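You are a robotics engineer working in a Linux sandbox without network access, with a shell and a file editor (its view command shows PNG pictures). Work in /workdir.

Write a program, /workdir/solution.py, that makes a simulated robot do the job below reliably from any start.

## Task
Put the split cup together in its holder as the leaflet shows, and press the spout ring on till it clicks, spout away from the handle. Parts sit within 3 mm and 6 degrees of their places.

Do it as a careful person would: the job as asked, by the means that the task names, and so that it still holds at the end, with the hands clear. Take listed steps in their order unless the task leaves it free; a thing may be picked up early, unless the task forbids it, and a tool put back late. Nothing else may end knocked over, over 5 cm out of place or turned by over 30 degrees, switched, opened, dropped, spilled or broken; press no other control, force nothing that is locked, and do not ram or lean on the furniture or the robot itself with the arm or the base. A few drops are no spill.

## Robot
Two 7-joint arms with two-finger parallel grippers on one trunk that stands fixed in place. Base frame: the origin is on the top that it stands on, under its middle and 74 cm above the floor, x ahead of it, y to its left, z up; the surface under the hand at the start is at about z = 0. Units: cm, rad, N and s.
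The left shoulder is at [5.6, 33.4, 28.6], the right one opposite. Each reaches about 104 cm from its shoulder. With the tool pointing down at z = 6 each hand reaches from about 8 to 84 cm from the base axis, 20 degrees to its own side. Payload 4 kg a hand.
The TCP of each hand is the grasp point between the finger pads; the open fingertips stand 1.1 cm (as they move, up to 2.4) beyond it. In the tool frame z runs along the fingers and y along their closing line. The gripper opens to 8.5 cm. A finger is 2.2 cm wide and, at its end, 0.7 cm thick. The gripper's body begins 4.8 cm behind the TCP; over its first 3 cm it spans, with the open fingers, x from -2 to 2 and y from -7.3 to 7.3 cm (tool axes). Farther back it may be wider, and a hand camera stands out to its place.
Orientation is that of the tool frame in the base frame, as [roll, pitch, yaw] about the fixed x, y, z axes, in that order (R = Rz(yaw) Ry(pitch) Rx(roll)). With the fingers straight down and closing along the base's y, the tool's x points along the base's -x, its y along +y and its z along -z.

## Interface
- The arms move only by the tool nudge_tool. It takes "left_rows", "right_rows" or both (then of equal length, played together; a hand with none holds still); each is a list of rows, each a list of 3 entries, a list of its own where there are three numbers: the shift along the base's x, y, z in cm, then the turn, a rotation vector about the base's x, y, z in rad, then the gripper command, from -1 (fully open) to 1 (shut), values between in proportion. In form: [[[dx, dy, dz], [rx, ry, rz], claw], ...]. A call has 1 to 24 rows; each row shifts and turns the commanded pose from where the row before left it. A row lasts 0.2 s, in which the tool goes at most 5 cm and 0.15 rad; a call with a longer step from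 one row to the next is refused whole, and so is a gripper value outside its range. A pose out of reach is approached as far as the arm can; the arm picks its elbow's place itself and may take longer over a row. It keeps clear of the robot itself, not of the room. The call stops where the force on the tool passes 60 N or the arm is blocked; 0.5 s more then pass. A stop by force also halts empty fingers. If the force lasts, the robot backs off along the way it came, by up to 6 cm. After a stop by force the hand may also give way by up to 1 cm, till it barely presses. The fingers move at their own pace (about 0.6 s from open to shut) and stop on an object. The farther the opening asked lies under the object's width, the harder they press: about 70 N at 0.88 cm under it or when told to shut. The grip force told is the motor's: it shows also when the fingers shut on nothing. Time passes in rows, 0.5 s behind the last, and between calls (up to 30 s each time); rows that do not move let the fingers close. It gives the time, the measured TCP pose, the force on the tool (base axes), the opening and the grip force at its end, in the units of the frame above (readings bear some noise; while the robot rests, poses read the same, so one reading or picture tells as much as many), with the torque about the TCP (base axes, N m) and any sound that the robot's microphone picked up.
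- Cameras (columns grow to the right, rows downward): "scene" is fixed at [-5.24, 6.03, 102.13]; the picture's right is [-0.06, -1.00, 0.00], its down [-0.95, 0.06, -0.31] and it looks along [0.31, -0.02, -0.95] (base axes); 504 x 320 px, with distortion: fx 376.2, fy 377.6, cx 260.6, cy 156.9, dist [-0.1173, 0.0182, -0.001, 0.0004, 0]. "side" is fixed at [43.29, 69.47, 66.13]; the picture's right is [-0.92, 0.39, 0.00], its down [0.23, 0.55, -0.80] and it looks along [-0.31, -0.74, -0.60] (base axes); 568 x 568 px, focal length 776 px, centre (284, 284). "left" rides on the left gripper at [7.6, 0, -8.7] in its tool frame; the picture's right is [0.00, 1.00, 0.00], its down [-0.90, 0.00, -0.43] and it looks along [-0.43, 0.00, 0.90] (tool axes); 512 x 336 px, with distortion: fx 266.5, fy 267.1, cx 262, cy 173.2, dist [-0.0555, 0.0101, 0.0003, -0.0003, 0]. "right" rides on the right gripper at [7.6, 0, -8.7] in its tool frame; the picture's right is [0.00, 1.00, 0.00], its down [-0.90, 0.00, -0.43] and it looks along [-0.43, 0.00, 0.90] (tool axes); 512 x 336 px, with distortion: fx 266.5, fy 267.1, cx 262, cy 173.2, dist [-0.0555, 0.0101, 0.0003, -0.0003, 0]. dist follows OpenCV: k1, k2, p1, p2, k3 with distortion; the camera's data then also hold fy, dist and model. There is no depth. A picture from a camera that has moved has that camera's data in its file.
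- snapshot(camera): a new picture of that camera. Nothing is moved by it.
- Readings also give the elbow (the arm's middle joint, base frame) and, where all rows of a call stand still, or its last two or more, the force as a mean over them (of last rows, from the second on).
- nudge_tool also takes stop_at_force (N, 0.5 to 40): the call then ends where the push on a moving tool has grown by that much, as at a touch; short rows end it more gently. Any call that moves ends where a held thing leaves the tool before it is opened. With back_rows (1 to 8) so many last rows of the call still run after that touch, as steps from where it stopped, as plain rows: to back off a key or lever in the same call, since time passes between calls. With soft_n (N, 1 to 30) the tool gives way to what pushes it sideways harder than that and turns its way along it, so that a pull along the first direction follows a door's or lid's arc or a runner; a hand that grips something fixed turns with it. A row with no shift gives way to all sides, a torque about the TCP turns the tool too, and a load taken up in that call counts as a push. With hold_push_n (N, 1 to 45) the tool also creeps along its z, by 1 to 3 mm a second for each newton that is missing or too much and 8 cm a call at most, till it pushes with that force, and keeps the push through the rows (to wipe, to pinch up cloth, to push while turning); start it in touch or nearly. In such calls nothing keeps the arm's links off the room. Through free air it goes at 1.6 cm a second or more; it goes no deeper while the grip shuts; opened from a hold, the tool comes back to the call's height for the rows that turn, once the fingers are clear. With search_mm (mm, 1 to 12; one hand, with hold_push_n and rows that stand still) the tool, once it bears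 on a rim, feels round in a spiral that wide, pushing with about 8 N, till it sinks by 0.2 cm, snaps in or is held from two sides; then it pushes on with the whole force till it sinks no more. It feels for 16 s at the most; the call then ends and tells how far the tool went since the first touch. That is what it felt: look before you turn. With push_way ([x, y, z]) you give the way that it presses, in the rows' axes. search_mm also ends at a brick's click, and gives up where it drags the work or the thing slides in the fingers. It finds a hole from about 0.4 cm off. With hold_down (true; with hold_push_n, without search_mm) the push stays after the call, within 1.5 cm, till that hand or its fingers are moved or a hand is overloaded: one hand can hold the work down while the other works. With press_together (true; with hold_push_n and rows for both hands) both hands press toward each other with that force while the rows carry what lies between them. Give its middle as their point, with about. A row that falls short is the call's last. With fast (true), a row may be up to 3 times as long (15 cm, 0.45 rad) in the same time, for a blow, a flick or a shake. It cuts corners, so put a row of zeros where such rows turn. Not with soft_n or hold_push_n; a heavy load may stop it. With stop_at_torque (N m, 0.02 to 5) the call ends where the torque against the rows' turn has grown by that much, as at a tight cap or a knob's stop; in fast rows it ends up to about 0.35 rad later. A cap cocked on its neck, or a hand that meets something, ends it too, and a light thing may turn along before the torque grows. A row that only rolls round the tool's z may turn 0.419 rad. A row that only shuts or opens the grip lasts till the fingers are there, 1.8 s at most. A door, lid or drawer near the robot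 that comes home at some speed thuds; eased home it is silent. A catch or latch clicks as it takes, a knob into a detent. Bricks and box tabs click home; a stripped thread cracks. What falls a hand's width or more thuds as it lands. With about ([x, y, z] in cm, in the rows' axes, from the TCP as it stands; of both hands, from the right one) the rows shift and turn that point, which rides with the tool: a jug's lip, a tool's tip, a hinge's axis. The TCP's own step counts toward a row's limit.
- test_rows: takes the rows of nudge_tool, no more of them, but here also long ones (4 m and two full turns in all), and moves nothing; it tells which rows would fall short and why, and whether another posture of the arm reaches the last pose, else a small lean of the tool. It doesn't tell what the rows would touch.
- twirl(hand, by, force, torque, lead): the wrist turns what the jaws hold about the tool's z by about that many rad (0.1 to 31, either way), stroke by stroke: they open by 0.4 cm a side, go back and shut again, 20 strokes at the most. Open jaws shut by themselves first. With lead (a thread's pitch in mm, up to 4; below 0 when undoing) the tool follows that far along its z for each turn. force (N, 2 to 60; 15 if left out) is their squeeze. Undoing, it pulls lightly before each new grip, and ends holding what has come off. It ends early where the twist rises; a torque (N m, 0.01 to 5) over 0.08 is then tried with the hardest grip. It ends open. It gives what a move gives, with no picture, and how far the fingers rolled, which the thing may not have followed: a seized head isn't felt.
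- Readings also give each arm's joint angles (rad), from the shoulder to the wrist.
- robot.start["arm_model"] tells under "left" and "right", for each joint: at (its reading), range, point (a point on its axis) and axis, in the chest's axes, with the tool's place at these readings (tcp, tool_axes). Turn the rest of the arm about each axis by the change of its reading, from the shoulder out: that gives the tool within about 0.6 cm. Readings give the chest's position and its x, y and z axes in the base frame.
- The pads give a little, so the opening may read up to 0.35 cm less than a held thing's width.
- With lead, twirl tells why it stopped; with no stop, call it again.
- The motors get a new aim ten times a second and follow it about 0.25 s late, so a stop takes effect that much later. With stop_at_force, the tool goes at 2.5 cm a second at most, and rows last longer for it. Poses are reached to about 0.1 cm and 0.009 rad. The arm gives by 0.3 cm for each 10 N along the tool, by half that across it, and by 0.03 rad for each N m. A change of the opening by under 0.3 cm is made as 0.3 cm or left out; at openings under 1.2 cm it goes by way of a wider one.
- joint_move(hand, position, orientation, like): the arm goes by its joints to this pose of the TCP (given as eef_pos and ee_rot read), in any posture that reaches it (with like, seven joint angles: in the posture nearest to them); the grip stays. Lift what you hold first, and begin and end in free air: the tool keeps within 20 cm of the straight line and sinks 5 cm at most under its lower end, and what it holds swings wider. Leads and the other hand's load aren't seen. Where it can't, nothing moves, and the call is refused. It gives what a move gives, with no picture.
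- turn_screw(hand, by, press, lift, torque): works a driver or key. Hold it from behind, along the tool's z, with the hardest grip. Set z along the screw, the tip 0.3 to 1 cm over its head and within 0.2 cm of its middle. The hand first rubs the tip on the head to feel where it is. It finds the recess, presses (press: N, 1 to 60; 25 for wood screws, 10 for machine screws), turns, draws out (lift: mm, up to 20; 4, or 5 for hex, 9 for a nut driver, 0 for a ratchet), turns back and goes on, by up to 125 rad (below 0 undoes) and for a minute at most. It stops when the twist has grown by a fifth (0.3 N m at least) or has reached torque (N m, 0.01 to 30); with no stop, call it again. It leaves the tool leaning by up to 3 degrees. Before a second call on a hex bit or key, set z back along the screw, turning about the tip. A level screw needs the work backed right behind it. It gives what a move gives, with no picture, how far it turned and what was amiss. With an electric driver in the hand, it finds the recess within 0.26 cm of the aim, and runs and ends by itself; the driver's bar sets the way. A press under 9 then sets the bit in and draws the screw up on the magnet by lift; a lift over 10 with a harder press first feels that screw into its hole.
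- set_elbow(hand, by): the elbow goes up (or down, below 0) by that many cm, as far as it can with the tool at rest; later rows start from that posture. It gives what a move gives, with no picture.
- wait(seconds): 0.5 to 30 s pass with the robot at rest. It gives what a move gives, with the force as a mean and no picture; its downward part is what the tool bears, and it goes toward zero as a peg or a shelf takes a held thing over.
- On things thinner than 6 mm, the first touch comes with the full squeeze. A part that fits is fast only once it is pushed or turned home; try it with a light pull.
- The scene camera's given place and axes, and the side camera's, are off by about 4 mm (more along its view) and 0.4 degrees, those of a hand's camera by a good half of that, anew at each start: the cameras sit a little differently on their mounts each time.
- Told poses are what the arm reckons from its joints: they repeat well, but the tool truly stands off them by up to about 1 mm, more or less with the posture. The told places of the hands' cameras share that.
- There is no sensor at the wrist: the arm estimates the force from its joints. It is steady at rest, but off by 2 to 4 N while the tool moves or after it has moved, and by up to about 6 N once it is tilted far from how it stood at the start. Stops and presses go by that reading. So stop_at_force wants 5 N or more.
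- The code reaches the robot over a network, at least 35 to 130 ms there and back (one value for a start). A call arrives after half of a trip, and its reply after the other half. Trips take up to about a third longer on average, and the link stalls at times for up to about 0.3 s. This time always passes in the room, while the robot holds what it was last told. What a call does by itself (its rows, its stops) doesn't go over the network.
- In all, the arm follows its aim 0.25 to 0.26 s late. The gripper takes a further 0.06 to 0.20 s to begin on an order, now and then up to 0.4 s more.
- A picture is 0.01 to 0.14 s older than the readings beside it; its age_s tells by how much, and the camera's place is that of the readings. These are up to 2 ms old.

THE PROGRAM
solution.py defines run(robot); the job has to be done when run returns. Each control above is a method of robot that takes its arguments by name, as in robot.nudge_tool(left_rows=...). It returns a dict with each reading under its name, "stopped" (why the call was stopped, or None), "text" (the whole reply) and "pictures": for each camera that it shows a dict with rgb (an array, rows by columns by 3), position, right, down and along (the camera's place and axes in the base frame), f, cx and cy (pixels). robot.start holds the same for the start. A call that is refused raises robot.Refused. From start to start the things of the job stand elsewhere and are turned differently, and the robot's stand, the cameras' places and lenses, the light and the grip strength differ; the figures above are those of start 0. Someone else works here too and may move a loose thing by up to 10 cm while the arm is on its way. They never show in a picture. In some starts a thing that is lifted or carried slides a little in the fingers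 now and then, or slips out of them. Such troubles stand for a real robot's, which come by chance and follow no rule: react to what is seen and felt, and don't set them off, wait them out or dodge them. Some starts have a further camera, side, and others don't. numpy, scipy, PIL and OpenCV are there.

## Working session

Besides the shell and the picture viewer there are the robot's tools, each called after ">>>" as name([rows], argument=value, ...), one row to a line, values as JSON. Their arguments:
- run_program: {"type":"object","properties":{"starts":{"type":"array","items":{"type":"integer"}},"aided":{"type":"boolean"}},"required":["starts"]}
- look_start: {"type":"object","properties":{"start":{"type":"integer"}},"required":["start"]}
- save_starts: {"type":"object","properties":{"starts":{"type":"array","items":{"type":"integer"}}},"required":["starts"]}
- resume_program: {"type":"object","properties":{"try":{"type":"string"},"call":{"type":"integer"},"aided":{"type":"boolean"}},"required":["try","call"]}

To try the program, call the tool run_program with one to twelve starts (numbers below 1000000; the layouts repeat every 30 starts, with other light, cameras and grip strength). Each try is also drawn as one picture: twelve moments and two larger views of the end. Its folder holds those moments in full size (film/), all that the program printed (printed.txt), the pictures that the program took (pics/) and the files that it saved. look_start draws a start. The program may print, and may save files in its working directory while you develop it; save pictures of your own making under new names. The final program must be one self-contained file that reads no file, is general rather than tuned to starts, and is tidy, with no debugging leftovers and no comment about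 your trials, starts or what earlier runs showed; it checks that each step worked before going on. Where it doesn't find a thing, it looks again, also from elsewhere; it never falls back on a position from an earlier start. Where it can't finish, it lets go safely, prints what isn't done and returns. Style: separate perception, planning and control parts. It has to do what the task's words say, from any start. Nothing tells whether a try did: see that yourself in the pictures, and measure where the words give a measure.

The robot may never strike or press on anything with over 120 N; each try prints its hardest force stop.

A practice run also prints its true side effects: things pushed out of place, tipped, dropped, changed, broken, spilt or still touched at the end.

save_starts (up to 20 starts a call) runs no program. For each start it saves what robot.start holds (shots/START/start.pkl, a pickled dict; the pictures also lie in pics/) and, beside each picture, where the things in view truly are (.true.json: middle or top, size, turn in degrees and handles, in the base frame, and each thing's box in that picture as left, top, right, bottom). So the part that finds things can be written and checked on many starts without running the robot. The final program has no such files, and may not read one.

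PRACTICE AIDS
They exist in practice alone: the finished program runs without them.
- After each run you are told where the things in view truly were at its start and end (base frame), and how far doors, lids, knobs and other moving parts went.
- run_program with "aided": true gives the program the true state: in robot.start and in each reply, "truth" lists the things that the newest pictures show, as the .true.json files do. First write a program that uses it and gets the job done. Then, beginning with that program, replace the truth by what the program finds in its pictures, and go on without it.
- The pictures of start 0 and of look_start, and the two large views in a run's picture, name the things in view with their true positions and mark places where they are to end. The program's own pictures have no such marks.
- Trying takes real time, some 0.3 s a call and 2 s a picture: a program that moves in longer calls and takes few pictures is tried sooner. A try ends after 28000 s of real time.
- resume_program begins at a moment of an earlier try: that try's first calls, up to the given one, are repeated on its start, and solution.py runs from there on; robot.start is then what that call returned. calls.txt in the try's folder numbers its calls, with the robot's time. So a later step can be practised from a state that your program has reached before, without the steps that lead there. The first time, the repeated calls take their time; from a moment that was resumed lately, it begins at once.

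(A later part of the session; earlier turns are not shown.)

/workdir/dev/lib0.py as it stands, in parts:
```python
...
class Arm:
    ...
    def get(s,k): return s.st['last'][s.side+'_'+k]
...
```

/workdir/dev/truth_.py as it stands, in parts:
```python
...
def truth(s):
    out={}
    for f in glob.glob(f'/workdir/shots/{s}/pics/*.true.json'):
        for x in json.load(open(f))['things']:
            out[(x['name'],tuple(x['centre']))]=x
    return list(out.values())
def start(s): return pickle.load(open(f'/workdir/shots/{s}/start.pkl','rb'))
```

```bash
cd /workdir; cat src/b_models.py; cat src/c_vision.py
```

```text
# --- The parts. Each one's origin is at the middle of its underside, z up. ------------

HOLDER_HALF, HOLDER_TOP = 7.2, 2.0
CUP_RADIUS, CUP_FLOOR, CUP_RIM = 5.0, 0.9, 8.6
RIM_MIDDLE = 4.82
DIVIDER_BODY, DIVIDER_TOP, TAB_WIDTH = 7.5, 9.5, 2.4
DIVIDER_WIDTHS = {"yellow": 9.3, "pink": 8.7, "blue": 6.9}
HANDLE_TOP = 4.8
RING_SKIRT, RING_DECK, RING_TOP, COLLAR = 0.76, 1.0, 2.39, (4.32, 4.63)


def divider_shape(width):
    """Flat across x; the tab stands on the middle of the upper edge."""
    sides, half = (-0.15, 0.15), TAB_WIDTH / 2
    tab = [(half, DIVIDER_BODY), (half, DIVIDER_TOP - 0.4), (half - 0.4, DIVIDER_TOP)]
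    return Shape([box(sides, (-width / 2, width / 2), (0, DIVIDER_BODY)),
                  np.array([(x, s * y, z) for x in sides for s in (-1, 1) for y, z in tab])], 0.2)


def handle_shape():
    """The T-slot opens toward -y; the loop stands out toward +y."""
    tall = (0, HANDLE_TOP)
    solids = [box((-1.1, 1.1), (-1.5, -1.1), tall),
              box((-0.68, 0.68), (-1.3, 2.0), (0, 0.8), 0.1),
              box((-0.68, 0.68), (-1.3, 2.0), (HANDLE_TOP - 0.8, HANDLE_TOP), 0.1),
              box((-0.7, 0.7), (1.08, 2.19), tall, 0.14)]
    for side in (-1, 1):
        solids += [box((side * 0.76, side * 1.1), (-2.19, -1.4), tall),
                   box((side * 0.35, side * 1.1), (-2.19, -1.92), tall)]
    return Shape(solids, 0.12)


def ring_shape():
    """A skirt, a deck and a collar; the spout points toward -y through a gap in the collar."""
    inner, outer = COLLAR
    angles = np.linspace(-np.pi / 2, 1.5 * np.pi, 49)
    solids = []
    for n in range(48):
        sector = angles[n:n + 2]
        solids.append(revolve([(5.1, 0), (5.36, 0), (5.36, RING_DECK), (5.1, RING_DECK)], sector))
        solids.append(revolve([(r, z) for r in (inner, 5.15) for z in (RING_SKIRT, RING_DECK)], sector))
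        if 3 <= n < 45:
            solids.append(revolve([(r, z) for r in COLLAR for z in (RING_SKIRT, RING_TOP)], sector))
    wall = [(1.62, -4.0, 1.0), (1.87, -4.25, 1.0), (1.62, -4.0, RING_TOP), (1.87, -4.25, RING_TOP),
            (0.75, -7.0, 2.0), (1.0, -7.0, 2.0), (0.75, -7.0, RING_TOP), (1.0, -7.0, RING_TOP)]
    floor = [(1.7, -4.14, 0.9), (1.7, -4.14, 1.15), (0.9, -7.0, 2.0), (0.9, -7.0, 2.1)]
    mirror = np.array([-1, 1, 1])
    return Shape(solids + [np.array(wall), wall * mirror, np.vstack([floor, floor * mirror])], 0.3)


DIVIDERS = {colour: divider_shape(width) for colour, width in DIVIDER_WIDTHS.items()}
HANDLE = handle_shape()
RING = ring_shape()
HOLDER = Shape([box((-HOLDER_HALF, HOLDER_HALF), (-HOLDER_HALF, HOLDER_HALF), (0, HOLDER_TOP))], 0.3)
CUP = Shape([cylinder(CUP_RADIUS, (HOLDER_TOP, CUP_RIM)), box((-1.1, 1.1), (-6.2, -4.5), (1.0, 2.8)),
             box((-0.7, 0.7), (-5.7, -4.5), (2.8, 7.6))])


# --- The gripper, in the tool frame. ---------------------------------------------------

CAMERA_AT = np.array([7.6, 0.0, -8.7])
CAMERA_PITCH = 0.445
FULL_OPENING = 8.5


def fingertip(opening):
    """How far the fingertips stand beyond the TCP; they swing out on their links as they shut."""
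    return np.sqrt(5.7 ** 2 - (opening / 2 - 0.5) ** 2) - 3.2


def finger_solids(opening):
    tip, half = fingertip(opening), opening / 2
    elbow = 5.9 + 0.17 * opening
    solids = []
    for side in (-1, 1):
        solids += [box((-1.1, 1.1), (side * half, side * (half + 0.7)), (tip - 3.8, tip)),
                   box((-0.8, 0.8), (side * half, side * (half + 1.3)), (tip - 3.8, tip - 0.6))]
        links = [(half, tip - 3.8), (half + 1.4, tip - 3.8), (half + 3.1, tip - 4.6),
                 (elbow, tip - 9.2), (0.6, -8.0)]
        solids.append(np.array([(x, side * y, z) for x in (-1.9, 1.9) for y, z in links]))
    return solids


# =====================================================================================
# Perception
# =====================================================================================

# Middle and half width of the hue in degrees, then least and most saturation.
COLOURS = {"wood": (32, 17, 0.15, 0.58), "yellow": (43, 18, 0.6, 2), "pink": (348, 30, 0.33, 2),
           "blue": (238, 24, 0.34, 2), "teal": (177, 17, 0.33, 2)}
STEP = 0.5


def ramp(values, middle, width):
    return np.clip((values - middle) / width + 0.5, 0, 1)


def balanced(rgb):
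    """The picture with the colour cast taken out, so that the table is grey."""
    image = rgb.astype(np.float32) + 4
    pixels = image[::4, ::4].reshape(-1, 3)
    usable = (pixels.min(1) > 50) & (pixels.max(1) < 254)
    if usable.sum() < 100:
        return image
    chroma = np.log(pixels[usable] / pixels[usable][:, 1:2])
    chroma = chroma[np.abs(chroma).max(1) < max(0.4, np.median(np.abs(chroma).max(1)))]
    counts, reds, blues = np.histogram2d(chroma[:, 0], chroma[:, 2], 40, [(-0.4, 0.4)] * 2)
    red, blue = np.unravel_index(cv2.GaussianBlur(counts, (0, 0), 1.0).argmax(), counts.shape)
    return image / np.exp([reds[red] + 0.01, 0, blues[blue] + 0.01]).astype(np.float32)


class View:
    """One picture, with its camera's lens and place."""

    def __init__(self, picture, tool=None, opening=None, mount=None):
        self.image = balanced(picture["rgb"])
        self.focal = np.array([picture["f"], picture.get("fy", picture["f"])])
        self.centre = np.array([picture["cx"], picture["cy"]])
        self.lens = np.array(picture.get("dist", np.zeros(5)), float)
        self.told = np.eye(4)
        axes = np.column_stack([picture["right"], picture["down"], picture["along"]])
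        self.told[:3, :3] = Rotation.from_matrix(axes).as_matrix()
        self.told[:3, 3] = picture["position"]
        self.camera = self.told if mount is None else self.told @ mount
        self.tool = tool
        self.blockers = [] if tool is None else [(Shape(finger_solids(opening), 5), tool)]
        self._hsv = cv2.cvtColor(cv2.GaussianBlur(self.image, (0, 0), 0.5) / 255, cv2.COLOR_RGB2HSV)
        self._maps = {}

    def colour(self, name):
        """How much each pixel has the named colour, from 0 to 1."""
        if name not in self._maps:
            middle, half, least, most = COLOURS[name]
            hue, saturation, value = cv2.split(self._hsv)
            off = np.abs((hue - middle + 180) % 360 - 180)
            self._maps[name] = (ramp(-off, -half, 8) * ramp(saturation, least, 0.4 * min(least, 0.35))
                                * ramp(-saturation, -most, 0.1) * ramp(value, 0.07, 0.04))
        return self._maps[name]

    def pixels(self, local):
        """Pixels of points given in the camera's frame."""
        depth = np.maximum(local[..., 2], 1e-3)
        x, y = np.clip(local[..., 0] / depth, -1.6, 1.6), np.clip(local[..., 1] / depth, -1.6, 1.6)
        k1, k2, p1, p2, k3 = self.lens
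        r2 = x * x + y * y
        scale = 1 + r2 * (k1 + r2 * (k2 + r2 * k3))
        bent = np.stack([x * scale + 2 * p1 * x * y + p2 * (r2 + 2 * x * x),
                         y * scale + p1 * (r2 + 2 * y * y) + 2 * p2 * x * y], -1)
        return bent * self.focal + self.centre

    def project(self, points):
        return self.pixels(apply(inverse(self.camera), points))

    def inside(self, pixels, border=0):
        size = np.array(self.image.shape[1::-1])
        return np.all((pixels >= border) & (pixels <= size - 1 - border), -1)

    def unhidden(self, points, others=()):
        """Which points lie clear of the fingers and of the other (shape, pose) pairs."""
        clear = np.ones(len(points), bool)
        for margin, group in ((0.3, self.blockers), (0.15, others)):
            for shape, frame in group:
                back = inverse(frame)
                clear &= shape.first_hit(apply(back, self.camera[:3, 3]), apply(back, points), margin) > 1
        return clear


def sample(image, pixels):
    pixels = pixels.astype(np.float32)
    return cv2.remap(image, pixels[..., 0], pixels[..., 1], cv2.INTER_LINEAR,
                     borderMode=cv2.BORDER_REPLICATE)


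def steepest_fall(profiles, allowed):
    """Index, with a fraction, and size of the steepest fall in each row."""
    offsets = np.arange(-4, 5)
    kernel = (-offsets * np.exp(-0.5 * (offsets * STEP / 0.6) ** 2)).astype(np.float32)
    fall = cv2.filter2D(profiles.astype(np.float32), -1, kernel[None] / kernel[:4].sum(),
                        borderType=cv2.BORDER_REPLICATE)
    peak = np.zeros(fall.shape, bool)
    peak[:, 1:-1] = (fall[:, 1:-1] >= fall[:, :-2]) & (fall[:, 1:-1] > fall[:, 2:])
    merit = fall * peak * allowed
    best = np.clip(merit.argmax(1), 1, fall.shape[1] - 2)
    rows = np.arange(len(fall))
    before, at, after = (fall[rows, best + k] for k in (-1, 0, 1))
    fraction = np.clip(0.5 * (before - after) / np.minimum(before - 2 * at + after, -1e-9), -0.5, 0.5)
    return best + fraction, np.where(merit.max(1) > 0, at, 0)


class Outline:
    """The silhouette of a coloured shape."""

    def __init__(self, shape, colour, others=(), above=-np.inf):
        self.shape, self.colour, self.others, self.above = shape, colour, others, above

    def edges(self, view, eye):
        points, tangents, out = self.shape.outline(eye, 1 / view.focal[0])
        keep = points[:, 2] > self.above
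        return points[keep], tangents[keep], out[keep]

    def locate(self, view, lines, offsets, reach):
        """Along each line of pixels, where the colour ends, and whether it clearly does."""
        rows = np.arange(len(lines))[:, None]
        kernel = np.array([[1, 1, 1, 1, 0, 0, 0, -1, -1, -1, -1]], np.float32) / 4
        drop = cv2.filter2D(sample(view.colour(self.colour), lines), -1, kernel,
                            borderType=cv2.BORDER_REPLICATE)
        rough = (drop * (np.abs(offsets) <= reach) * (1 - 0.4 * (offsets / reach) ** 2)).argmax(1)
        rough = np.clip(rough, 6, len(offsets) - 7)[:, None]
        colours = sample(view.image, lines)
        inner = colours[rows, rough + np.arange(-6, -3)].mean(1)
        outer = unit(colours[rows, rough + np.arange(4, 7)].mean(1) + 8)
        own = unit(inner - np.sum(inner * outer, 1, keepdims=True) * outer)
        near = np.abs(np.arange(len(offsets)) - rough) <= 4
        index, size = steepest_fall(np.sum(colours * own[:, None], 2), near)
        return offsets[0] + index * STEP, (drop[rows, rough][:, 0] > 0.4) & (size > 1.5)


class Rim:
    """The middle line of the cup's rim, which is lighter than what lies to either side."""

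    def __init__(self, others=()):
        self.others = others

    def edges(self, view, eye):
        radial = revolve([(1, 0)], np.arange(180) * 2 * np.pi / 180)
        return radial * RIM_MIDDLE + UP * CUP_RIM, np.cross(UP, radial), radial

    def locate(self, view, lines, offsets, reach):
        light = sample(view.image, lines).min(2)
        kernel = np.array([[-1, -1, -1, 0, 0, 2, 2, 2, 0, 0, -1, -1, -1]], np.float32)
        ridge = cv2.filter2D(light, -1, kernel, borderType=cv2.BORDER_REPLICATE)
        crest = (ridge * (np.abs(offsets) <= reach) * (1 - 0.4 * (offsets / reach) ** 2)).argmax(1)
        steps = np.arange(len(offsets)) - crest[:, None]
        outer, fall = steepest_fall(light, (steps >= 0) & (steps <= 6))
        inner, rise = steepest_fall(-light, (steps <= 0) & (steps >= -6))
        return offsets[0] + (inner + outer) / 2 * STEP, np.minimum(rise, fall) > 0.04 * light.max(1)


class Match:
    """A model's edge points, each paired with the edge found beside it in a picture."""

    def __init__(self, model, view, frame, camera, reach):
        self.view = view
        to_camera = inverse(camera) @ frame
        points, tangents, out = model.edges(view, inverse(to_camera)[:3, 3])
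        at, ahead, outside = (view.pixels(apply(to_camera, points + 0.02 * way))
                              for way in (0, tangents, out))
        normals = unit((ahead - at)[:, ::-1] * [1, -1])
        normals *= np.sign(np.sum(normals * (outside - at), 1))[:, None]
        seen = view.inside(at, 4) & view.unhidden(apply(view.camera @ to_camera, points), model.others)
        points, at, normals = points[seen], at[seen], normals[seen]
        self.expected = len(points)
        shift, found = np.zeros(0), np.zeros(0, bool)
        if self.expected:
            offsets = np.arange(-reach - 3, reach + 3.01, STEP)
            lines = at[:, None] + offsets[None, :, None] * normals[:, None]
            shift, found = model.locate(view, lines, offsets, reach)
        self.points, self.normals = points[found], normals[found]
        self.targets = at[found] + shift[found, None] * self.normals

    def errors(self, frame, camera):
        at = self.view.pixels(apply(inverse(camera) @ frame, self.points))
        return np.sum((at - self.targets) * self.normals, 1)


class Fit:
    """Numbers that make models' edges fall on the pictures' edges.

    items are (model, view) pairs; place(x) gives a (model pose, camera pose) pair for each.
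    spread says how far from zero each number is expected to lie. Afterwards x holds the numbers,
    support the share of each item's edge points that was confirmed and count their number.
    """

    def __init__(self, items, place, spread, reaches=(8, 5, 3, 2, 2), start=None):
        spread = np.asarray(spread, float)
        self.x = np.zeros(len(spread)) if start is None else np.array(start, float)
        for reach in reaches:
            self.matches = [Match(model, view, *poses, reach)
                            for (model, view), poses in zip(items, place(self.x))]
            for scale in (reach / 2, reach / 3, reach / 4, reach / 5):
                self._descend(place, spread, scale)
        self.places = place(self.x)
        self.count = np.array([np.sum(np.abs(match.errors(*poses)) < 1.0)
                               for match, poses in zip(self.matches, self.places)])
        self.support = self.count / np.maximum([match.expected for match in self.matches], 1)

    def _errors(self, places):
        return np.concatenate([match.errors(*poses) for match, poses in zip(self.matches, places)])

    def _descend(self, place, spread, scale):
        errors = self._errors(place(self.x))
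        slopes = np.column_stack([(self._errors(place(self.x + 1e-4 * axis)) - errors) / 1e-4
                                  for axis in np.eye(len(self.x))])
        weights = 1 / (1 + (errors / scale) ** 2) ** 2 / max(1.0, scale) ** 2
        stiffness = slopes.T @ (slopes * weights[:, None]) + np.diag(spread ** -2)
        self.x = self.x - np.linalg.solve(stiffness, slopes.T @ (weights * errors) + self.x / spread ** 2)
        self.doubt = np.sqrt(np.diag(np.linalg.inv(stiffness)))
```

```bash
cd /workdir; cat dev/p0.py dev/lib0.py dev/vis.py dev/truth_.py dev/t1.py dev/e3.py dev/mont.py
```

```text
import sys, glob, time; sys.path.insert(0,'/workdir/dev')
for f in sorted(glob.glob('/workdir/src/[a-e]_*.py')): exec(compile(open(f).read(),f,'exec'))
import vis, truth_ as TR
np.set_printoptions(precision=3,suppress=True,linewidth=170)
CAM=pose(CAMERA_AT); CAM[:3,:3]=np.array([[0,1,0],[-np.cos(CAMERA_PITCH),0,-np.sin(CAMERA_PITCH)],[-np.sin(CAMERA_PITCH),0,np.cos(CAMERA_PITCH)]]).T
def lv(path,opening=8.5,mount=None):
    p=vis.load(path)
    if 'scene' in path or 'side' in path: return View(p)
    return View(p,View(p).told@inverse(CAM),opening,mount)
def draw(fit,k=3,views=None,crop=True,gain=1):
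    out={}
    for m,pl in zip(fit.matches,fit.places):
        v=m.view
        if id(v) not in out: out[id(v)]=[cv2.resize(np.clip(v.image*gain,0,255).astype(np.uint8),None,fx=k,fy=k,interpolation=cv2.INTER_CUBIC),[]]
        im=out[id(v)][0]; e=m.errors(*pl)
        for t,n,ee in zip(m.targets,m.normals,e):
            a=(t+0.5)*k-0.5; b=(t+n*ee+0.5)*k-0.5
            cv2.line(im,tuple(np.round(a).astype(int)),tuple(np.round(b).astype(int)),(0,255,0) if abs(ee)<0.5 else (255,255,0) if abs(ee)<1 else (255,0,0),1)
            out[id(v)][1].append(a)
    ims=[]
    for im,p in out.values():
        if crop and len(p):
            p=np.array(p); lo=np.maximum(p.min(0)-10*k,0).astype(int); hi=(p.max(0)+10*k).astype(int); im=im[lo[1]:hi[1],lo[0]:hi[0]]
        ims.append(im)
    return ims
import numpy as np, pickle, time
from scipy.spatial.transform import Rotation as Rot
CAM_POS=np.array([7.6,0,-8.7])
def rz(a): return Rot.from_rotvec([0,0,a]).as_matrix()
def ry(a): return Rot.from_rotvec([0,a,0]).as_matrix()
def rx(a): return Rot.from_rotvec([a,0,0]).as_matrix()
DOWN=np.diag([-1.,1.,-1.])
def down(yaw,pitch=0): return rz(yaw)@ry(pitch)@DOWN
class Arm:
    def __init__(s,robot,side,st):
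        s.r=robot; s.side=side; s.st=st; s.grip=-1; s.sync()
    def sync(s):
        s.p=s.pos(); s.R=s.rot()
    def get(s,k): return s.st['last'][s.side+'_'+k]
    def pos(s): return np.array(s.get('eef_pos'),float)
    def rot(s): return Rot.from_euler('xyz',s.get('ee_rot')).as_matrix()
    def rows(s,p,R,grip,step=4.5,astep=0.14):
        d=np.array(p)-s.p; w=Rot.from_matrix(R@s.R.T).as_rotvec()
        n=max(1,int(np.ceil(np.linalg.norm(d)/step)),int(np.ceil(np.linalg.norm(w)/astep)))
        return [[(d/n).tolist(),(w/n).tolist(),grip] for _ in range(n)]
    def go(s,p=None,R=None,grip=None,step=4.5,hold=0,**kw):
        if p is None:p=s.p
        if R is None:R=s.R
        if grip is not None: s.grip=grip
        rows=s.rows(p,R,s.grip,step)+[[[0,0,0],[0,0,0],s.grip]]*hold
        for i in range(0,len(rows),24):
            r=s.r.nudge_tool(**{s.side+'_rows':rows[i:i+24]},**kw); s.st['last']=r
            if r['stopped']: break
        err=s.pos()-p; ea=np.linalg.norm(Rot.from_matrix(s.rot()@R.T).as_rotvec())
        print(s.side,'go',np.round(p,2),'err',np.round(err,2),round(ea,3),'F',s.get('force'),'T',s.get('torque'),'w',s.get('width'),s.get('finger_force'),'stop',r['stopped'],'t',r['time_s'], 'pics',list(r.get('pictures',{})))
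        s.sync()
        return r
    def look(s,target,yaw,tilt,dist):
        "camera looks at target; tilt 0 = straight down"
        R=down(yaw,0.445-tilt)
        al=R@np.array([-0.43,0,0.903])
        return s.go(np.array(target)-al*dist-R@CAM_POS,R)
    def snap(s):
        r=s.r.snapshot(camera=s.side); return r['pictures'][s.side]
def things(r): 
    return r['truth']
import numpy as np, json, cv2
from PIL import Image
def load(path):
    p=json.load(open(path.replace('.png','.json')))
    for k in ('position','right','down','along'): p[k]=np.array(p[k],float)
    p['rgb']=np.array(Image.open(path).convert('RGB')); return p
def project(p,X):
    X=np.asarray(X,float); d=X-p['position']
    z=d@p['along']; x=d@p['right']/z; y=d@p['down']/z
    k1,k2,p1,p2,k3=p.get('dist',[0]*5)
    r2=x*x+y*y; s=1+r2*(k1+r2*(k2+r2*k3))
    xd=x*s+2*p1*x*y+p2*(r2+2*x*x); yd=y*s+p1*(r2+2*y*y)+2*p2*x*y
    return np.stack([p['f']*xd+p['cx'],p.get('fy',p['f'])*yd+p['cy']],-1)
def rect(p,o,u,v,hu,hv,res=0.012,grid=0.5,interp=cv2.INTER_CUBIC,gain=1):
    "plane through o; image right=u, image up=v"
    o,u,v=map(lambda a:np.array(a,float),(o,u,v))
    a=np.arange(-hu,hu+1e-6,res); b=np.arange(hv,-hv-1e-6,-res)
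    X=o+a[None,:,None]*u+b[:,None,None]*v
    m=project(p,X).astype(np.float32)
    im=cv2.remap(p['rgb'],m[...,0],m[...,1],interp)
    im=np.clip(im*float(gain),0,255).astype(np.uint8)
    if grid:
        ov=im.copy()
        for g in np.arange(-np.floor(hu/grid)*grid,hu,grid):
            c=int(round((g+hu)/res)); cv2.line(ov,(c,0),(c,im.shape[0]),(255,0,0) if abs(g-round(g))<1e-6 else (255,255,0),1)
        for g in np.arange(-np.floor(hv/grid)*grid,hv,grid):
            c=int(round((hv-g)/res)); cv2.line(ov,(0,c),(im.shape[1],c),(255,0,0) if abs(g-round(g))<1e-6 else (255,255,0),1)
        im=cv2.addWeighted(ov,0.35,im,0.65,0)
        for g in range(-int(hu),int(hu)+1): cv2.putText(im,str(g),(int((g+hu)/res)+2,12),0,0.45,(255,0,0),1)
        for g in range(-int(hv),int(hv)+1): cv2.putText(im,str(g),(2,int((hv-g)/res)-2),0,0.45,(255,0,0),1)
    return im
def save(ims,out,cols=None):
    if not isinstance(ims,list): ims=[ims]
    cols=cols or len(ims)
    w=max(i.shape[1] for i in ims)+4; h=max(i.shape[0] for i in ims)+4
    W=np.zeros((h*((len(ims)+cols-1)//cols),w*cols,3),np.uint8)
    for k,i in enumerate(ims):
        if i.ndim==2: i=np.dstack([i]*3)
        W[(k//cols)*h:(k//cols)*h+i.shape[0],(k%cols)*w:(k%cols)*w+i.shape[1]]=i
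    Image.fromarray(W).save(out)
import json,pickle,glob
import numpy as np
def truth(s):
    out={}
    for f in glob.glob(f'/workdir/shots/{s}/pics/*.true.json'):
        for x in json.load(open(f))['things']:
            out[(x['name'],tuple(x['centre']))]=x
    return list(out.values())
def start(s): return pickle.load(open(f'/workdir/shots/{s}/start.pkl','rb'))
from p0 import *
def cal(files,c0,show=False):
    views=[lv(f) for f in files]
    cup=upright(*c0,0)
    items=[(m,v) for v in views for m in (Outline(HOLDER,'wood',[(CUP,cup)]),Rim())]
    # x: cup xy,yaw ; mount 6 ; holder scale, holder height, rim radius scale, rim z, holder offset
    def place(x):
        c=upright(c0[0]+x[0],c0[1]+x[1],x[2]); M=pose(x[3:6],x[6:9])
        h=c@pose((x[13],x[14],0))@np.diag([1+x[9]/7,1+x[9]/7,1+x[10]/2,1]); r=c@np.diag([1+x[11]/5,1+x[11]/5,1+x[12]/8.6,1])
        return [(T,v.told@M) for v in views for T in (h,r)]
    for free in (0.3,1e-4):
        t=time.time()
        f=Fit(items,place,[1,1,.1,.3,.3,.4,.006,.006,.006,free,free,free,free,free,free],reaches=(12,8,5,3,2,2,2))
        print(f.x[:3],f.x[3:6],np.degrees(f.x[6:9]),f.x[9:]); print("  ",f.support.round(2))
    if show: vis.save(draw(f),'../v/a.png',3)
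    return f
if __name__=='__main__':
  P='../runs/004_start0/pics/'
  cal([P+f'{n:03d}_right.png' for n in (3,5,8,10,14,17)],(20,0))
  cal([P+f'{n:03d}_left.png' for n in (25,27,30,32,34)],(20,0))
  P='../runs/005_start6/pics/'
  cal([P+f'{n:03d}_right.png' for n in (5,8,10,12,15,21,28,32,53)],(25,5),True)
  cal([P+f'{n:03d}_left.png' for n in (63,66,71,73,75,100)],(25,5))
def run(robot):
    st={'last':robot.start}
    L=Arm(robot,'left',st); R=Arm(robot,'right',st)
    R.go(R.p+[0,0,8]); L.go([40,42,36])
    R.go([29,-22,25])
    print(robot.test_rows(right_rows=[[[0,0,0],[0,0,1.57],-1],[[0,0,-10],[0,0,0],-1]]))
    print(robot.test_rows(right_rows=[[[0,0,0],[0,0,-3.0],-1],[[0,0,0],[0,0,-1.7],-1],[[0,0,-10],[0,0,0],-1]]))
    print(robot.test_rows(right_rows=[[[-20,22,0],[0,0,-1.57],-1],[[0,0,-18],[0,0,0],-1]]))
    a=np.radians(-133); v=np.array([-np.sin(a),np.cos(a),0]); c=np.array([29.2,-28.6,0])+0.8*v
    g=c+4.5*v
    R.go(g+[0,0,14],down(a),grip=0.5); R.snap()
    R.go(g+[0,0,3.95],step=2); R.snap()
    R.go(grip=1); R.snap()
    R.go(g+[0,0,10],step=2); R.snap()
    R.go([28,-8,28],down(0))
    for d in ([0.03,0,0],[0.03,0,0],[0,0.05,0],[0,-0.05,0],[-0.1,0,0],[0,0,-0.05],[0,0,-0.05],[0,0,0.2]):
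        R.go(R.p+d)
    R.go(R=down(0.003)); R.go(R=down(0,0.005)); R.go(R=down(0,0))
    R.snap()
    L.go([28,30,34],down(-np.pi/2))
    L.look([28,-12.5,25],-np.pi/2,np.pi/2,21); L.snap()
    R.go(R=down(np.pi/2*-1)); L.snap()
    R.go(R=down(-np.pi*0.9)); L.snap()
    L.go(L.p+[0,8,0])
    R.go(R.p+[0,-4,0],rx(0.7)@R.R); L.snap()
    L.look([28,-8,28],-np.pi/2,np.pi/2+0.5,20); L.snap()
import sys
from PIL import Image, ImageDraw
def mont(files,out,cols=2,scale=1.5,rot=False):
    ims=[Image.open(f).convert('RGB') for f in files]
    w=int(max(i.width for i in ims)*scale); h=int(max(i.height for i in ims)*scale)
    W=Image.new('RGB',(w*cols,h*((len(ims)+cols-1)//cols)))
    for k,(im,f) in enumerate(zip(ims,files)):
        im=im.resize((int(im.width*scale),int(im.height*scale)),Image.LANCZOS)
        ImageDraw.Draw(im).text((3,3),'/'.join(f.split('/')[-3:]),fill=(255,0,0))
        W.paste(im,((k%cols)*w,(k//cols)*h))
    W.save(out)
if __name__=='__main__':
    mont(sys.argv[4:],sys.argv[1],int(sys.argv[2]),float(sys.argv[3]))
```

View /workdir/start0/pics/000_side.png

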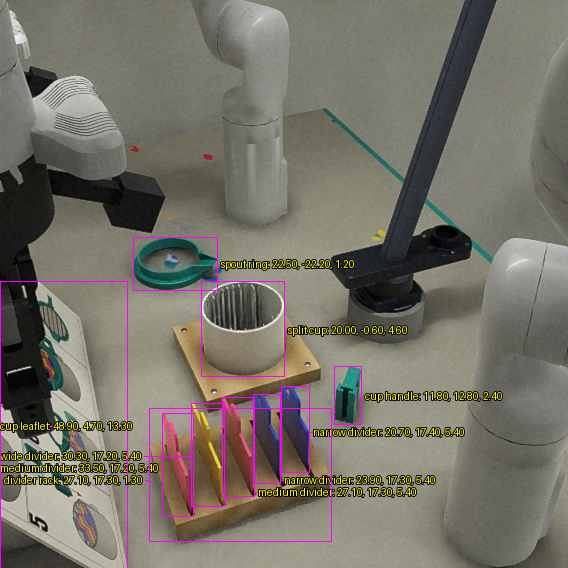

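View /workdir/start0/pics/000_scene.png

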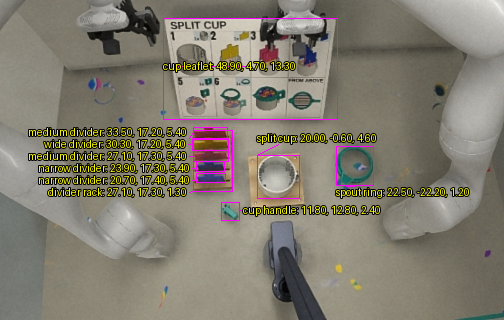

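```bash
cd /workdir; python3 - <<'E'
import sys; sys.path.insert(0,'dev')
import truth_ as T, numpy as np
for x in T.truth(0): print(x)
s=T.start(0)
print(s.keys()); print(s['arm_model']); print(s['text'])
for k in range(30):
    t=T.truth(k); print(k, ' | '.join(f"{x['name'][:14]} {x['centre'][0]:.0f},{x['centre'][1]:.0f},{x.get('yaw',0):.0f}" for x in t if 'divider' not in x['name']))
E
```

```text
{'name': 'medium divider', 'centre': [27.1, 17.3, 5.4], 'size': [0.3, 8.7, 9.5], 'yaw': 179.0, 'tilt': 0, 'foot_top_z': [0.6, 10.1]}
{'name': 'narrow divider', 'centre': [20.7, 17.4, 5.4], 'size': [0.3, 6.9, 9.5], 'yaw': 179.0, 'tilt': 0, 'foot_top_z': [0.6, 10.1]}
{'name': 'wide divider', 'centre': [30.3, 17.2, 5.4], 'size': [0.3, 9.3, 9.5], 'yaw': 179.0, 'tilt': 0, 'foot_top_z': [0.6, 10.1]}
{'name': 'medium divider', 'centre': [33.5, 17.2, 5.4], 'size': [0.3, 8.7, 9.5], 'yaw': 179.0, 'tilt': 0, 'foot_top_z': [0.6, 10.1], 'box': [106, 8, 195, 22]}
{'name': 'narrow divider', 'centre': [23.9, 17.3, 5.4], 'size': [0.3, 6.9, 9.5], 'yaw': 179.0, 'tilt': 0, 'foot_top_z': [0.6, 10.1]}
{'name': 'cup handle', 'centre': [11.8, 12.8, 2.4], 'size': [2.2, 4.4, 4.8], 'yaw': 138.0, 'tilt': 0, 'foot_top_z': [0.0, 4.8]}
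{'name': 'spout ring', 'centre': [22.5, -22.2, 1.2], 'size': [10.8, 12.4, 2.4], 'yaw': -128.0, 'tilt': 0, 'foot_top_z': [0.0, 2.4]}
{'name': 'cup leaflet', 'centre': [48.9, 4.7, 13.3], 'size': [42.0, 19.3, 26.5], 'yaw': -95.0, 'tilt': 0, 'foot_top_z': [0.0, 26.5], 'box': [-6, 54, 234, 294]}
{'name': 'split cup', 'centre': [20.0, -0.6, 4.6], 'size': [10.0, 11.2, 8.0], 'yaw': -180.0, 'tilt': 0, 'foot_top_z': [0.6, 8.6]}
{'name': 'divider rack', 'centre': [27.1, 17.3, 1.3], 'size': [10.8, 16.4, 2.6], 'yaw': -91.0, 'tilt': 0, 'foot_top_z': [0.0, 2.6], 'box': [115, -6, 206, 36]}
dict_keys(['stopped', 'text', 'time_s', 'left_eef_pos', 'left_ee_rot', 'left_force', 'left_torque', 'left_width', 'left_finger_force', 'left_joint angles', 'left_elbow', 'right_eef_pos', 'right_ee_rot', 'right_force', 'right_torque', 'right_width', 'right_finger_force', 'right_joint angles', 'right_elbow', 'chest position', 'chest axes', 'pictures', 'arm_model'])
{'left': {'at': [-0.80303, 0.45152, -1.30341, 1.5235, 0.43633, 1.49679, 2.63492], 'range': [[-3.05433, 3.05433], [-2.19911, 2.19911], [-3.05433, 3.05433], [0.03491, 2.53073], [-3.05433, 3.05433], [-2.04204, 2.04204], [-3.05433, 3.05433]], 'point': [[6.0, 33.0, -12.83], [5.61, 33.37, 0.0], [11.53, 40.42, 18.93], [17.65, 46.51, 38.13], [35.56, 35.92, 36.88], [44.8, 30.78, 36.11], [44.81, 30.77, 19.37]], 'axis': [[0.0, 0.0, -1.0], [-0.7194, 0.6946, 0.0], [0.3031, 0.314, 0.8998], [0.4126, 0.8079, -0.4209], [0.8724, -0.4834, -0.0727], [0.4848, 0.8747, 0.0007], [0.0014, 0.0, -1.0]], 'slides': [False, False, False, False, False, False, False], 'tcp': [44.83, 30.77, 5.16], 'tool_axes': [[-1.0, -0.0007, -0.0014], [-0.0007, 1.0, -0.0001], [0.0014, 0.0, -1.0]]}, 'right': {'at': [0.47578, 0.46443, -0.21886, 1.37916, 0.09931, 1.30847, 2.44398], 'range': [[-3.05433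, 3.05433], [-2.19911, 2.19911], [-3.05433, 3.05433], [0.03491, 2.53073], [-3.05433, 3.05433], [-2.04204, 2.04204], [-3.05433, 3.05433]], 'point': [[6.0, -33.0, -12.83], [6.25, -33.48, 0.0], [14.91, -29.73, 18.81], [22.89, -24.92, 37.69], [37.92, -11.47, 32.35], [45.74, -4.88, 29.61], [45.72, -4.84, 12.86]], 'axis': [[0.0, 0.0, 1.0], [-0.4581, 0.8889, 0.0], [-0.3981, -0.2052, -0.8941], [-0.6197, 0.7787, 0.0973], [-0.7398, -0.6211, 0.2589], [-0.6427, 0.7661, 0.0015], [0.0006, -0.0014, 1.0]], 'slides': [False, False, False, False, False, False, False], 'tcp': [45.71, -4.82, -1.34], 'tool_axes': [[-1.0, -0.0004, 0.0006], [-0.0004, 1.0, 0.0014], [-0.0006, 0.0014, -1.0]]}}
time_s: 0.0
left_eef_pos: [44.84, 30.78, 33.75]
left_ee_rot: [3.141, 0.002, 3.142]
left_force: [0.0, 0.0, 0.0]
left_torque: [0.0, 0.0, 0.0]
left_width: 8.53
left_finger_force: 0.1
left_joint angles: [-0.803, 0.452, -1.304, 1.524, 0.436, 1.497, 2.635]
left_elbow: [17.59, 46.51, 66.69]
right_eef_pos: [45.72, -4.83, 27.23]
right_ee_rot: [3.14, 0.0, 3.141]
right_force: [0.0, 0.0, 0.0]
right_torque: [0.0, 0.0, 0.0]
right_width: 8.53
right_finger_force: 0.0
right_joint angles: [0.476, 0.464, -0.218, 1.379, 0.099, 1.309, 2.443]
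right_elbow: [22.91, -24.9, 66.31]
chest position: [0.0, 0.01, 28.58]
chest axes: [[1.0, 0.0, 0.0], [0.0, 1.0, 0.0], [0.0, 0.0, 1.0]]
0 cup handle 12,13,138 | spout ring 22,-22,-128 | cup leaflet 49,5,-95 | split cup 20,-1,-180
1 cup handle 31,-5,-61 | spout ring 17,-22,-10 | split cup 35,4,-180 | cup leaflet 60,-6,-78
2 cup handle 8,2,177 | spout ring 27,-12,39 | cup leaflet 48,5,-89 | split cup 20,4,-180
3 cup handle 29,12,164 | spout ring 23,-19,-96 | cup leaflet 60,-15,-86 | split cup 35,-6,-180
4 cup handle 9,4,152 | spout ring 34,-28,-178 | cup leaflet 49,9,-90 | split cup 20,4,-180
5 cup handle 40,-6,-153 | spout ring 11,-19,-6 | cup leaflet 54,8,-90 | split cup 30,-1,-180
6 cup handle 24,-11,-96 | spout ring 29,-29,-133 | cup leaflet 50,-6,-92 | split cup 25,4,-180
7 cup handle 32,-14,31 | spout ring 29,-29,136 | split cup 35,4,-180 | cup leaflet 58,0,-92
8 cup handle 28,-18,-76 | spout ring 7,-17,66 | cup leaflet 54,2,-85 | split cup 25,-1,-180
9 cup handle 22,-8,-81 | spout ring 31,-27,41 | cup leaflet 48,10,-82 | split cup 25,4,-180
10 cup handle 42,6,153 | spout ring 25,-23,18 | cup leaflet 56,2,-90 | split cup 25,4,-180
11 cup handle 5,-10,-36 | spout ring 28,-13,-26 | cup leaflet 50,6,-91 | split cup 20,4,-180
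12 cup handle 20,-3,-19 | spout ring 21,-20,-84 | cup leaflet 50,-10,-94 | split cup 30,-1,-180
13 cup handle 13,1,179 | spout ring 34,-22,-2 | split cup 30,4,-180 | cup leaflet 51,15,-99
14 cup handle 46,-14,34 | spout ring 16,-12,-179 | split cup 35,-6,-180 | cup leaflet 65,-5,-87
15 cup handle 42,4,-176 | spout ring 36,-16,-28 | cup leaflet 55,1,-90 | split cup 30,4,-180
16 cup handle 20,-16,87 | spout ring 25,-34,-58 | cup leaflet 50,-6,-94 | split cup 25,-6,-180
17 cup handle 28,-22,117 | spout ring 34,-36,-81 | cup leaflet 55,-4,-90 | split cup 25,-6,-180
18 cup handle 40,2,163 | spout ring 29,-27,-40 | split cup 30,9,-180 | cup leaflet 58,-4,-96
19 cup handle 14,1,80 | spout ring 34,-24,-76 | split cup 30,-1,-180 | cup leaflet 58,-6,-92
20 cup handle 13,11,-58 | spout ring 32,-6,-96 | split cup 25,9,-180 | cup leaflet 56,15,-90
21 cup handle 41,-13,63 | spout ring 32,-30,-150 | split cup 35,4,-180 | cup leaflet 58,5,-81
22 cup handle 44,7,-82 | spout ring 35,-19,-34 | split cup 30,-1,-180 | cup leaflet 59,-5,-88
23 cup handle 8,-16,-72 | spout ring 30,-21,-149 | cup leaflet 52,-0,-95 | split cup 25,4,-180
24 cup handle 42,0,-121 | spout ring 39,-26,85 | cup leaflet 60,0,-89 | split cup 30,-6,-180
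25 cup handle 36,-19,-62 | spout ring 22,-23,21 | split cup 30,-1,-180 | cup leaflet 57,6,-95
26 cup handle 23,-13,88 | spout ring 28,-29,-73 | cup leaflet 41,7,-79 | split cup 15,-1,-180
27 cup handle 37,-12,10 | spout ring 23,-24,176 | cup leaflet 55,0,-90 | split cup 25,-1,-180
28 cup handle 3,-19,144 | spout ring 26,-21,-124 | cup leaflet 48,7,-85 | split cup 20,-1,-180
29 cup handle 23,-32,-90 | spout ring 42,-21,-178 | split cup 35,-6,-180 | cup leaflet 66,-1,-91
```

```bash
cd /workdir; cat runs/006_start6/printed.txt; cat runs/006_start6/calls.txt | cut -c1-220 | head -50; ls runs/006_start6
```

```text
right go [37.45  3.32 38.01] err [0.01 0.03 0.06] 0.002 F [0.6, 0.6, 0.7] T [-0.15, -0.09, 0.05] w 8.51 0.2 stop None t 1.0 pics []
left go [40 42 36] err [-0.08 -0.02  0.06] 0.003 F [-0.4, 0.2, -0.4] T [0.04, -0.13, 0.29] w 8.51 0.0 stop None t 2.0 pics []
right go [ 29 -22  25] err [-0.03 -0.07 -0.06] 0.003 F [1.1, -1.2, -0.2] T [0.01, 0.06, 0.02] w 8.51 0.2 stop None t 4.1 pics []
{'stopped': None, 'text': 'every row is in reach', 'every row is in reach': '', 'truth': [{'name': 'medium divider', 'centre': [23.6, 29.3, 5.4], 'size': [0.3, 8.7, 9.5], 'yaw': -176.0, 'tilt': 0, 'foot_top_z': [0.6, 10.1]}, {'name': 'narrow divider', 'centre': [17.2, 28.9, 5.4], 'size': [0.3, 6.9, 9.5], 'yaw': -176.0, 'tilt': 0, 'foot_top_z': [0.6, 10.1]}, {'name': 'wide divider', 'centre': [26.8, 29.5, 5.4], 'size': [0.3, 9.3, 9.5], 'yaw': -176.0, 'tilt': 0, 'foot_top_z': [0.6, 10.1]}, {'name': 'medium divider', 'centre': [30.0, 29.7, 5.4], 'size': [0.3, 8.7, 9.5], 'yaw': -176.0, 'tilt': 0, 'foot_top_z': [0.6, 10.1]}, {'name': 'narrow divider', 'centre': [20.4, 29.1, 5.4], 'size': [0.3, 6.9, 9.5], 'yaw': -176.0, 'tilt': 0, 'foot_top_z': [0.6, 10.1]}, {'name': 'cup handle', 'centre':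 [24.0, -11.0, 2.4], 'size': [2.2, 4.4, 4.8], 'yaw': -96.0, 'tilt': 0, 'foot_top_z': [0.0, 4.8]}, {'name': 'spout ring', 'centre': [29.2, -28.6, 1.2], 'size': [10.8, 12.4, 2.4], 'yaw': -133.0, 'tilt': 0, 'foot_top_z': [0.0, 2.4]}, {'name': 'cup leaflet', 'centre': [50.1, -6.4, 13.3], 'size': [42.0, 19.3, 26.5], 'yaw': -92.0, 'tilt': 0, 'foot_top_z': [0.0, 26.5]}, {'name': 'split cup', 'centre': [25.0, 4.4, 4.6], 'size': [10.0, 11.2, 8.0], 'yaw': -180.0, 'tilt': 0, 'foot_top_z': [0.6, 8.6]}, {'name': 'divider rack', 'centre': [23.6, 29.3, 1.3], 'size': [10.8, 16.4, 2.6], 'yaw': -86.0, 'tilt': 0, 'foot_top_z': [0.0, 2.6]}], 'pictures': {}}
{'stopped': None, 'text': 'every row is in reach', 'every row is in reach': '', 'truth': [{'name': 'medium divider', 'centre': [23.6, 29.3, 5.4], 'size': [0.3, 8.7, 9.5], 'yaw': -176.0, 'tilt': 0, 'foot_top_z': [0.6, 10.1]}, {'name': 'narrow divider', 'centre': [17.2, 28.9, 5.4], 'size': [0.3, 6.9, 9.5], 'yaw': -176.0, 'tilt': 0, 'foot_top_z': [0.6, 10.1]}, {'name': 'wide divider', 'centre': [26.8, 29.5, 5.4], 'size': [0.3, 9.3, 9.5], 'yaw': -176.0, 'tilt': 0, 'foot_top_z': [0.6, 10.1]}, {'name': 'medium divider', 'centre': [30.0, 29.7, 5.4], 'size': [0.3, 8.7, 9.5], 'yaw': -176.0, 'tilt': 0, 'foot_top_z': [0.6, 10.1]}, {'name': 'narrow divider', 'centre': [20.4, 29.1, 5.4], 'size': [0.3, 6.9, 9.5], 'yaw': -176.0, 'tilt': 0, 'foot_top_z': [0.6, 10.1]}, {'name': 'cup handle', 'centre': [24.0, -11.0, 2.4], 'size': [2.2, 4.4, 4.8], 'yaw': -96.0, 'tilt': 0, 'foot_top_z': [0.0, 4.8]}, {'name': 'spout ring', 'centre': [29.2, -28.6, 1.2], 'size': [10.8, 12.4, 2.4], 'yaw': -133.0, 'tilt': 0, 'foot_top_z': [0.0, 2.4]}, {'name': 'cup leaflet', 'centre': [50.1, -6.4, 13.3], 'size': [42.0, 19.3, 26.5], 'yaw': -92.0, 'tilt': 0, 'foot_top_z': [0.0, 26.5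]}, {'name': 'split cup', 'centre': [25.0, 4.4, 4.6], 'size': [10.0, 11.2, 8.0], 'yaw': -180.0, 'tilt': 0, 'foot_top_z': [0.6, 8.6]}, {'name': 'divider rack', 'centre': [23.6, 29.3, 1.3], 'size': [10.8, 16.4, 2.6], 'yaw': -86.0, 'tilt': 0, 'foot_top_z': [0.0, 2.6]}], 'pictures': {}}
{'stopped': None, 'text': "right hand would fall short: row 2 (row 2: the arm would meet the robot's body; short by 0.6 cm and 0.0 rad; no clear posture reaches the last pose from here; it does with the tool turned by [0.0, 0.262, 0.0] rad about the base axes)", 'right hand would fall short': "row 2 (row 2: the arm would meet the robot's body; short by 0.6 cm and 0.0 rad; no clear posture reaches the last pose from here; it does with the tool turned by [0.0, 0.262, 0.0] rad about the base axes)", 'truth': [{'name': 'medium divider', 'centre': [23.6, 29.3, 5.4], 'size': [0.3, 8.7, 9.5], 'yaw': -176.0, 'tilt': 0, 'foot_top_z': [0.6, 10.1]}, {'name': 'narrow divider', 'centre': [17.2, 28.9, 5.4], 'size': [0.3, 6.9, 9.5], 'yaw': -176.0, 'tilt': 0, 'foot_top_z': [0.6, 10.1]}, {'name': 'wide divider', 'centre': [26.8, 29.5, 5.4], 'size': [0.3, 9.3, 9.5], 'yaw': -176.0, 'tilt': 0, 'foot_top_z': [0.6, 10.1]}, {'name': 'medium divider', 'centre': [30.0, 29.7, 5.4], 'size': [0.3, 8.7, 9.5], 'yaw': -176.0, 'tilt': 0, 'foot_top_z': [0.6, 10.1]}, {'name': 'narrow divider', 'centre': [20.4, 29.1, 5.4], 'size': [0.3, 6.9, 9.5], 'yaw': -176.0, 'tilt': 0, 'foot_top_z': [0.6, 10.1]}, {'name': 'cup handle', 'centre': [24.0, -11.0, 2.4], 'size': [2.2, 4.4, 4.8], 'yaw': -96.0, 'tilt': 0, 'foot_top_z': [0.0, 4.8]}, {'name': 'spout ring', 'centre': [29.2, -28.6, 1.2], 'size': [10.8, 12.4, 2.4], 'yaw': -133.0, 'tilt': 0, 'foot_top_z': [0.0, 2.4]}, {'name': 'cup leaflet', 'centre': [50.1, -6.4, 13.3], 'size': [42.0,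 19.3, 26.5], 'yaw': -92.0, 'tilt': 0, 'foot_top_z': [0.0, 26.5]}, {'name': 'split cup', 'centre': [25.0, 4.4, 4.6], 'size': [10.0, 11.2, 8.0], 'yaw': -180.0, 'tilt': 0, 'foot_top_z': [0.6, 8.6]}, {'name': 'divider rack', 'centre': [23.6, 29.3, 1.3], 'size': [10.8, 16.4, 2.6], 'yaw': -86.0, 'tilt': 0, 'foot_top_z': [0.0, 2.6]}], 'pictures': {}}
right go [ 33.08 -32.21  14.  ] err [-0.09 -0.07  0.02] 0.005 F [0.8, -0.2, 1.4] T [-0.14, 0.04, 0.5] w 2.16 0.0 stop None t 8.3 pics []
right go [ 33.08 -32.21   3.95] err [ 0.01 -0.01 -0.04] 0.005 F [1.1, 1.4, 0.8] T [-0.27, 0.01, 0.29] w 2.16 0.1 stop None t 10.1 pics []
right go [ 33.09 -32.22   3.91] err [0.01 0.01 0.03] 0.002 F [1.2, 1.3, 0.7] T [-0.27, 0.04, 0.28] w 0.45 32.1 stop None t 11.3 pics []
right go [ 33.08 -32.21  10.  ] err [0.05 0.01 0.06] 0.002 F [1.5, -1.0, 0.0] T [0.02, -0.04, -0.15] w 0.45 30.7 stop None t 12.8 pics []
right go [28 -8 28] err [-0.04 -0.05  0.05] 0.003 F [1.2, 0.2, 0.2] T [-0.04, -0.05, 0.26] w 0.45 31.6 stop None t 16.8 pics []
right go [27.99 -8.05 28.05] err [ 0.01 -0.03 -0.01] 0.004 F [1.0, 0.2, 0.4] T [-0.05, -0.16, 0.24] w 0.45 31.7 stop None t 17.6 pics []
right go [28.03 -8.08 28.04] err [-0.03  0.01  0.01] 0.001 F [1.2, 0.4, 0.3] T [-0.08, -0.14, 0.27] w 0.45 31.5 stop None t 18.3 pics []
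right go [28.   -8.02 28.05] err [ 0.03  0.01 -0.05] 0.009 F [1.3, -0.1, -0.1] T [-0.1, -0.06, 0.02] w 0.45 31.7 stop None t 19.1 pics []
right go [28.03 -8.06 28.  ] err [0.   0.08 0.09] 0.0 F [1.3, -0.1, -0.3] T [-0.06, -0.12, -0.08] w 0.45 31.3 stop None t 19.9 pics []
right go [27.93 -7.98 28.09] err [-0.03 -0.05 -0.03] 0.0 F [1.9, 0.0, -0.2] T [0.05, 0.08, -0.13] w 0.45 31.6 stop None t 20.6 pics []
right go [27.9  -8.03 28.01] err [0.01 0.   0.05] 0.0 F [1.7, 0.0, -0.3] T [0.03, 0.06, -0.12] w 0.45 31.3 stop None t 21.4 pics []
right go [27.91 -8.03 28.01] err [-0.01 -0.03 -0.05] 0.0 F [1.9, 0.0, -0.2] T [-0.06, 0.17, -0.01] w 0.45 31.6 stop None t 22.1 pics []
right go [27.9  -8.06 28.16] err [ 0.    0.01 -0.01] 0.0 F [2.1, -0.2, -0.4] T [0.13, 0.23, -0.08] w 0.45 31.3 stop None t 22.9 pics []
right go [27.9  -8.05 28.15] err [ 0.    0.   -0.02] 0.003 F [2.1, -0.2, -0.5] T [0.12, 0.21, -0.07] w 0.45 31.1 stop None t 23.8 pics []
right go [27.9  -8.05 28.13] err [ 0.    0.   -0.01] 0.005 F [2.2, -0.3, -0.4] T [0.11, 0.26, -0.05] w 0.45 31.3 stop None t 24.6 pics []
right go [27.9  -8.05 28.12] err [0. 0. 0.] 0.004 F [2.2, -0.2, -0.4] T [0.09, 0.29, -0.05] w 0.45 31.5 stop None t 25.3 pics []
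left go [28 30 34] err [ 0.09 -0.06 -0.04] 0.005 F [-0.2, -0.3, -0.2] T [-0.04, 0.0, 0.17] w 8.51 0.0 stop None t 28.4 pics []
left go [28.   -2.62 28.13] err [ 0.01  0.07 -0.06] 0.002 F [-1.5, 0.3, -0.8] T [-0.19, -0.26, 0.2] w 8.51 0.0 stop None t 31.2 pics []
right go [27.9  -8.05 28.12] err [0.04 0.11 0.  ] 0.005 F [-0.2, -1.6, -0.4] T [0.05, 0.06, -0.08] w 0.45 31.2 stop None t 34.3 pics []
right go [27.94 -7.94 28.12] err [ 0.02 -0.11 -0.02] 0.002 F [0.3, -0.8, -0.8] T [-0.17, -0.01, 0.19] w 0.45 31.3 stop None t 36.9 pics []
left go [28.01  5.45 28.07] err [ 0.02 -0.08  0.12] 0.008 F [-1.9, 0.2, -0.7] T [-0.22, -0.35, 0.14] w 8.51 0.1 stop None t 38.0 pics []
right go [ 27.96 -12.05  28.1 ] err [0.02 0.05 0.04] 0.004 F [1.9, -0.4, 1.5] T [-0.32, 0.16, 0.3] w 0.45 31.4 stop None t 39.9 pics []
left go [28.    1.29 26.49] err [0.21 2.58 1.12] 0.315 F [-0.3, 0.0, 0.0] T [-0.05, -0.19, 0.14] w 8.51 0.1 stop None t 45.9 pics []
1 1.0 s nudge_tool
2 2.0 s nudge_tool
3 4.1 s nudge_tool
4 4.2 s test_rows
5 4.2 s test_rows
6 4.3 s test_rows
7 8.3 s nudge_tool
8 8.3 s snapshot
9 10.1 s nudge_tool
10 10.2 s snapshot
11 11.3 s nudge_tool
12 11.4 s snapshot
13 12.8 s nudge_tool
14 12.8 s snapshot
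15 16.8 s nudge_tool
16 17.6 s nudge_tool
17 18.3 s nudge_tool
18 19.1 s nudge_tool
19 19.9 s nudge_tool
20 20.6 s nudge_tool
21 21.4 s nudge_tool
22 22.1 s nudge_tool
23 22.9 s nudge_tool
24 23.8 s nudge_tool
25 24.6 s nudge_tool
26 25.3 s nudge_tool
27 25.4 s snapshot
28 28.4 s nudge_tool
29 31.2 s nudge_tool
30 31.3 s snapshot
31 34.3 s nudge_tool
32 34.3 s snapshot
33 36.9 s nudge_tool
34 37.0 s snapshot
35 38.0 s nudge_tool
36 39.9 s nudge_tool
37 40.0 s snapshot
38 45.9 s nudge_tool
39 46.0 s snapshot
calls.txt
film
film.png
pics
printed.txt
solution.py
```

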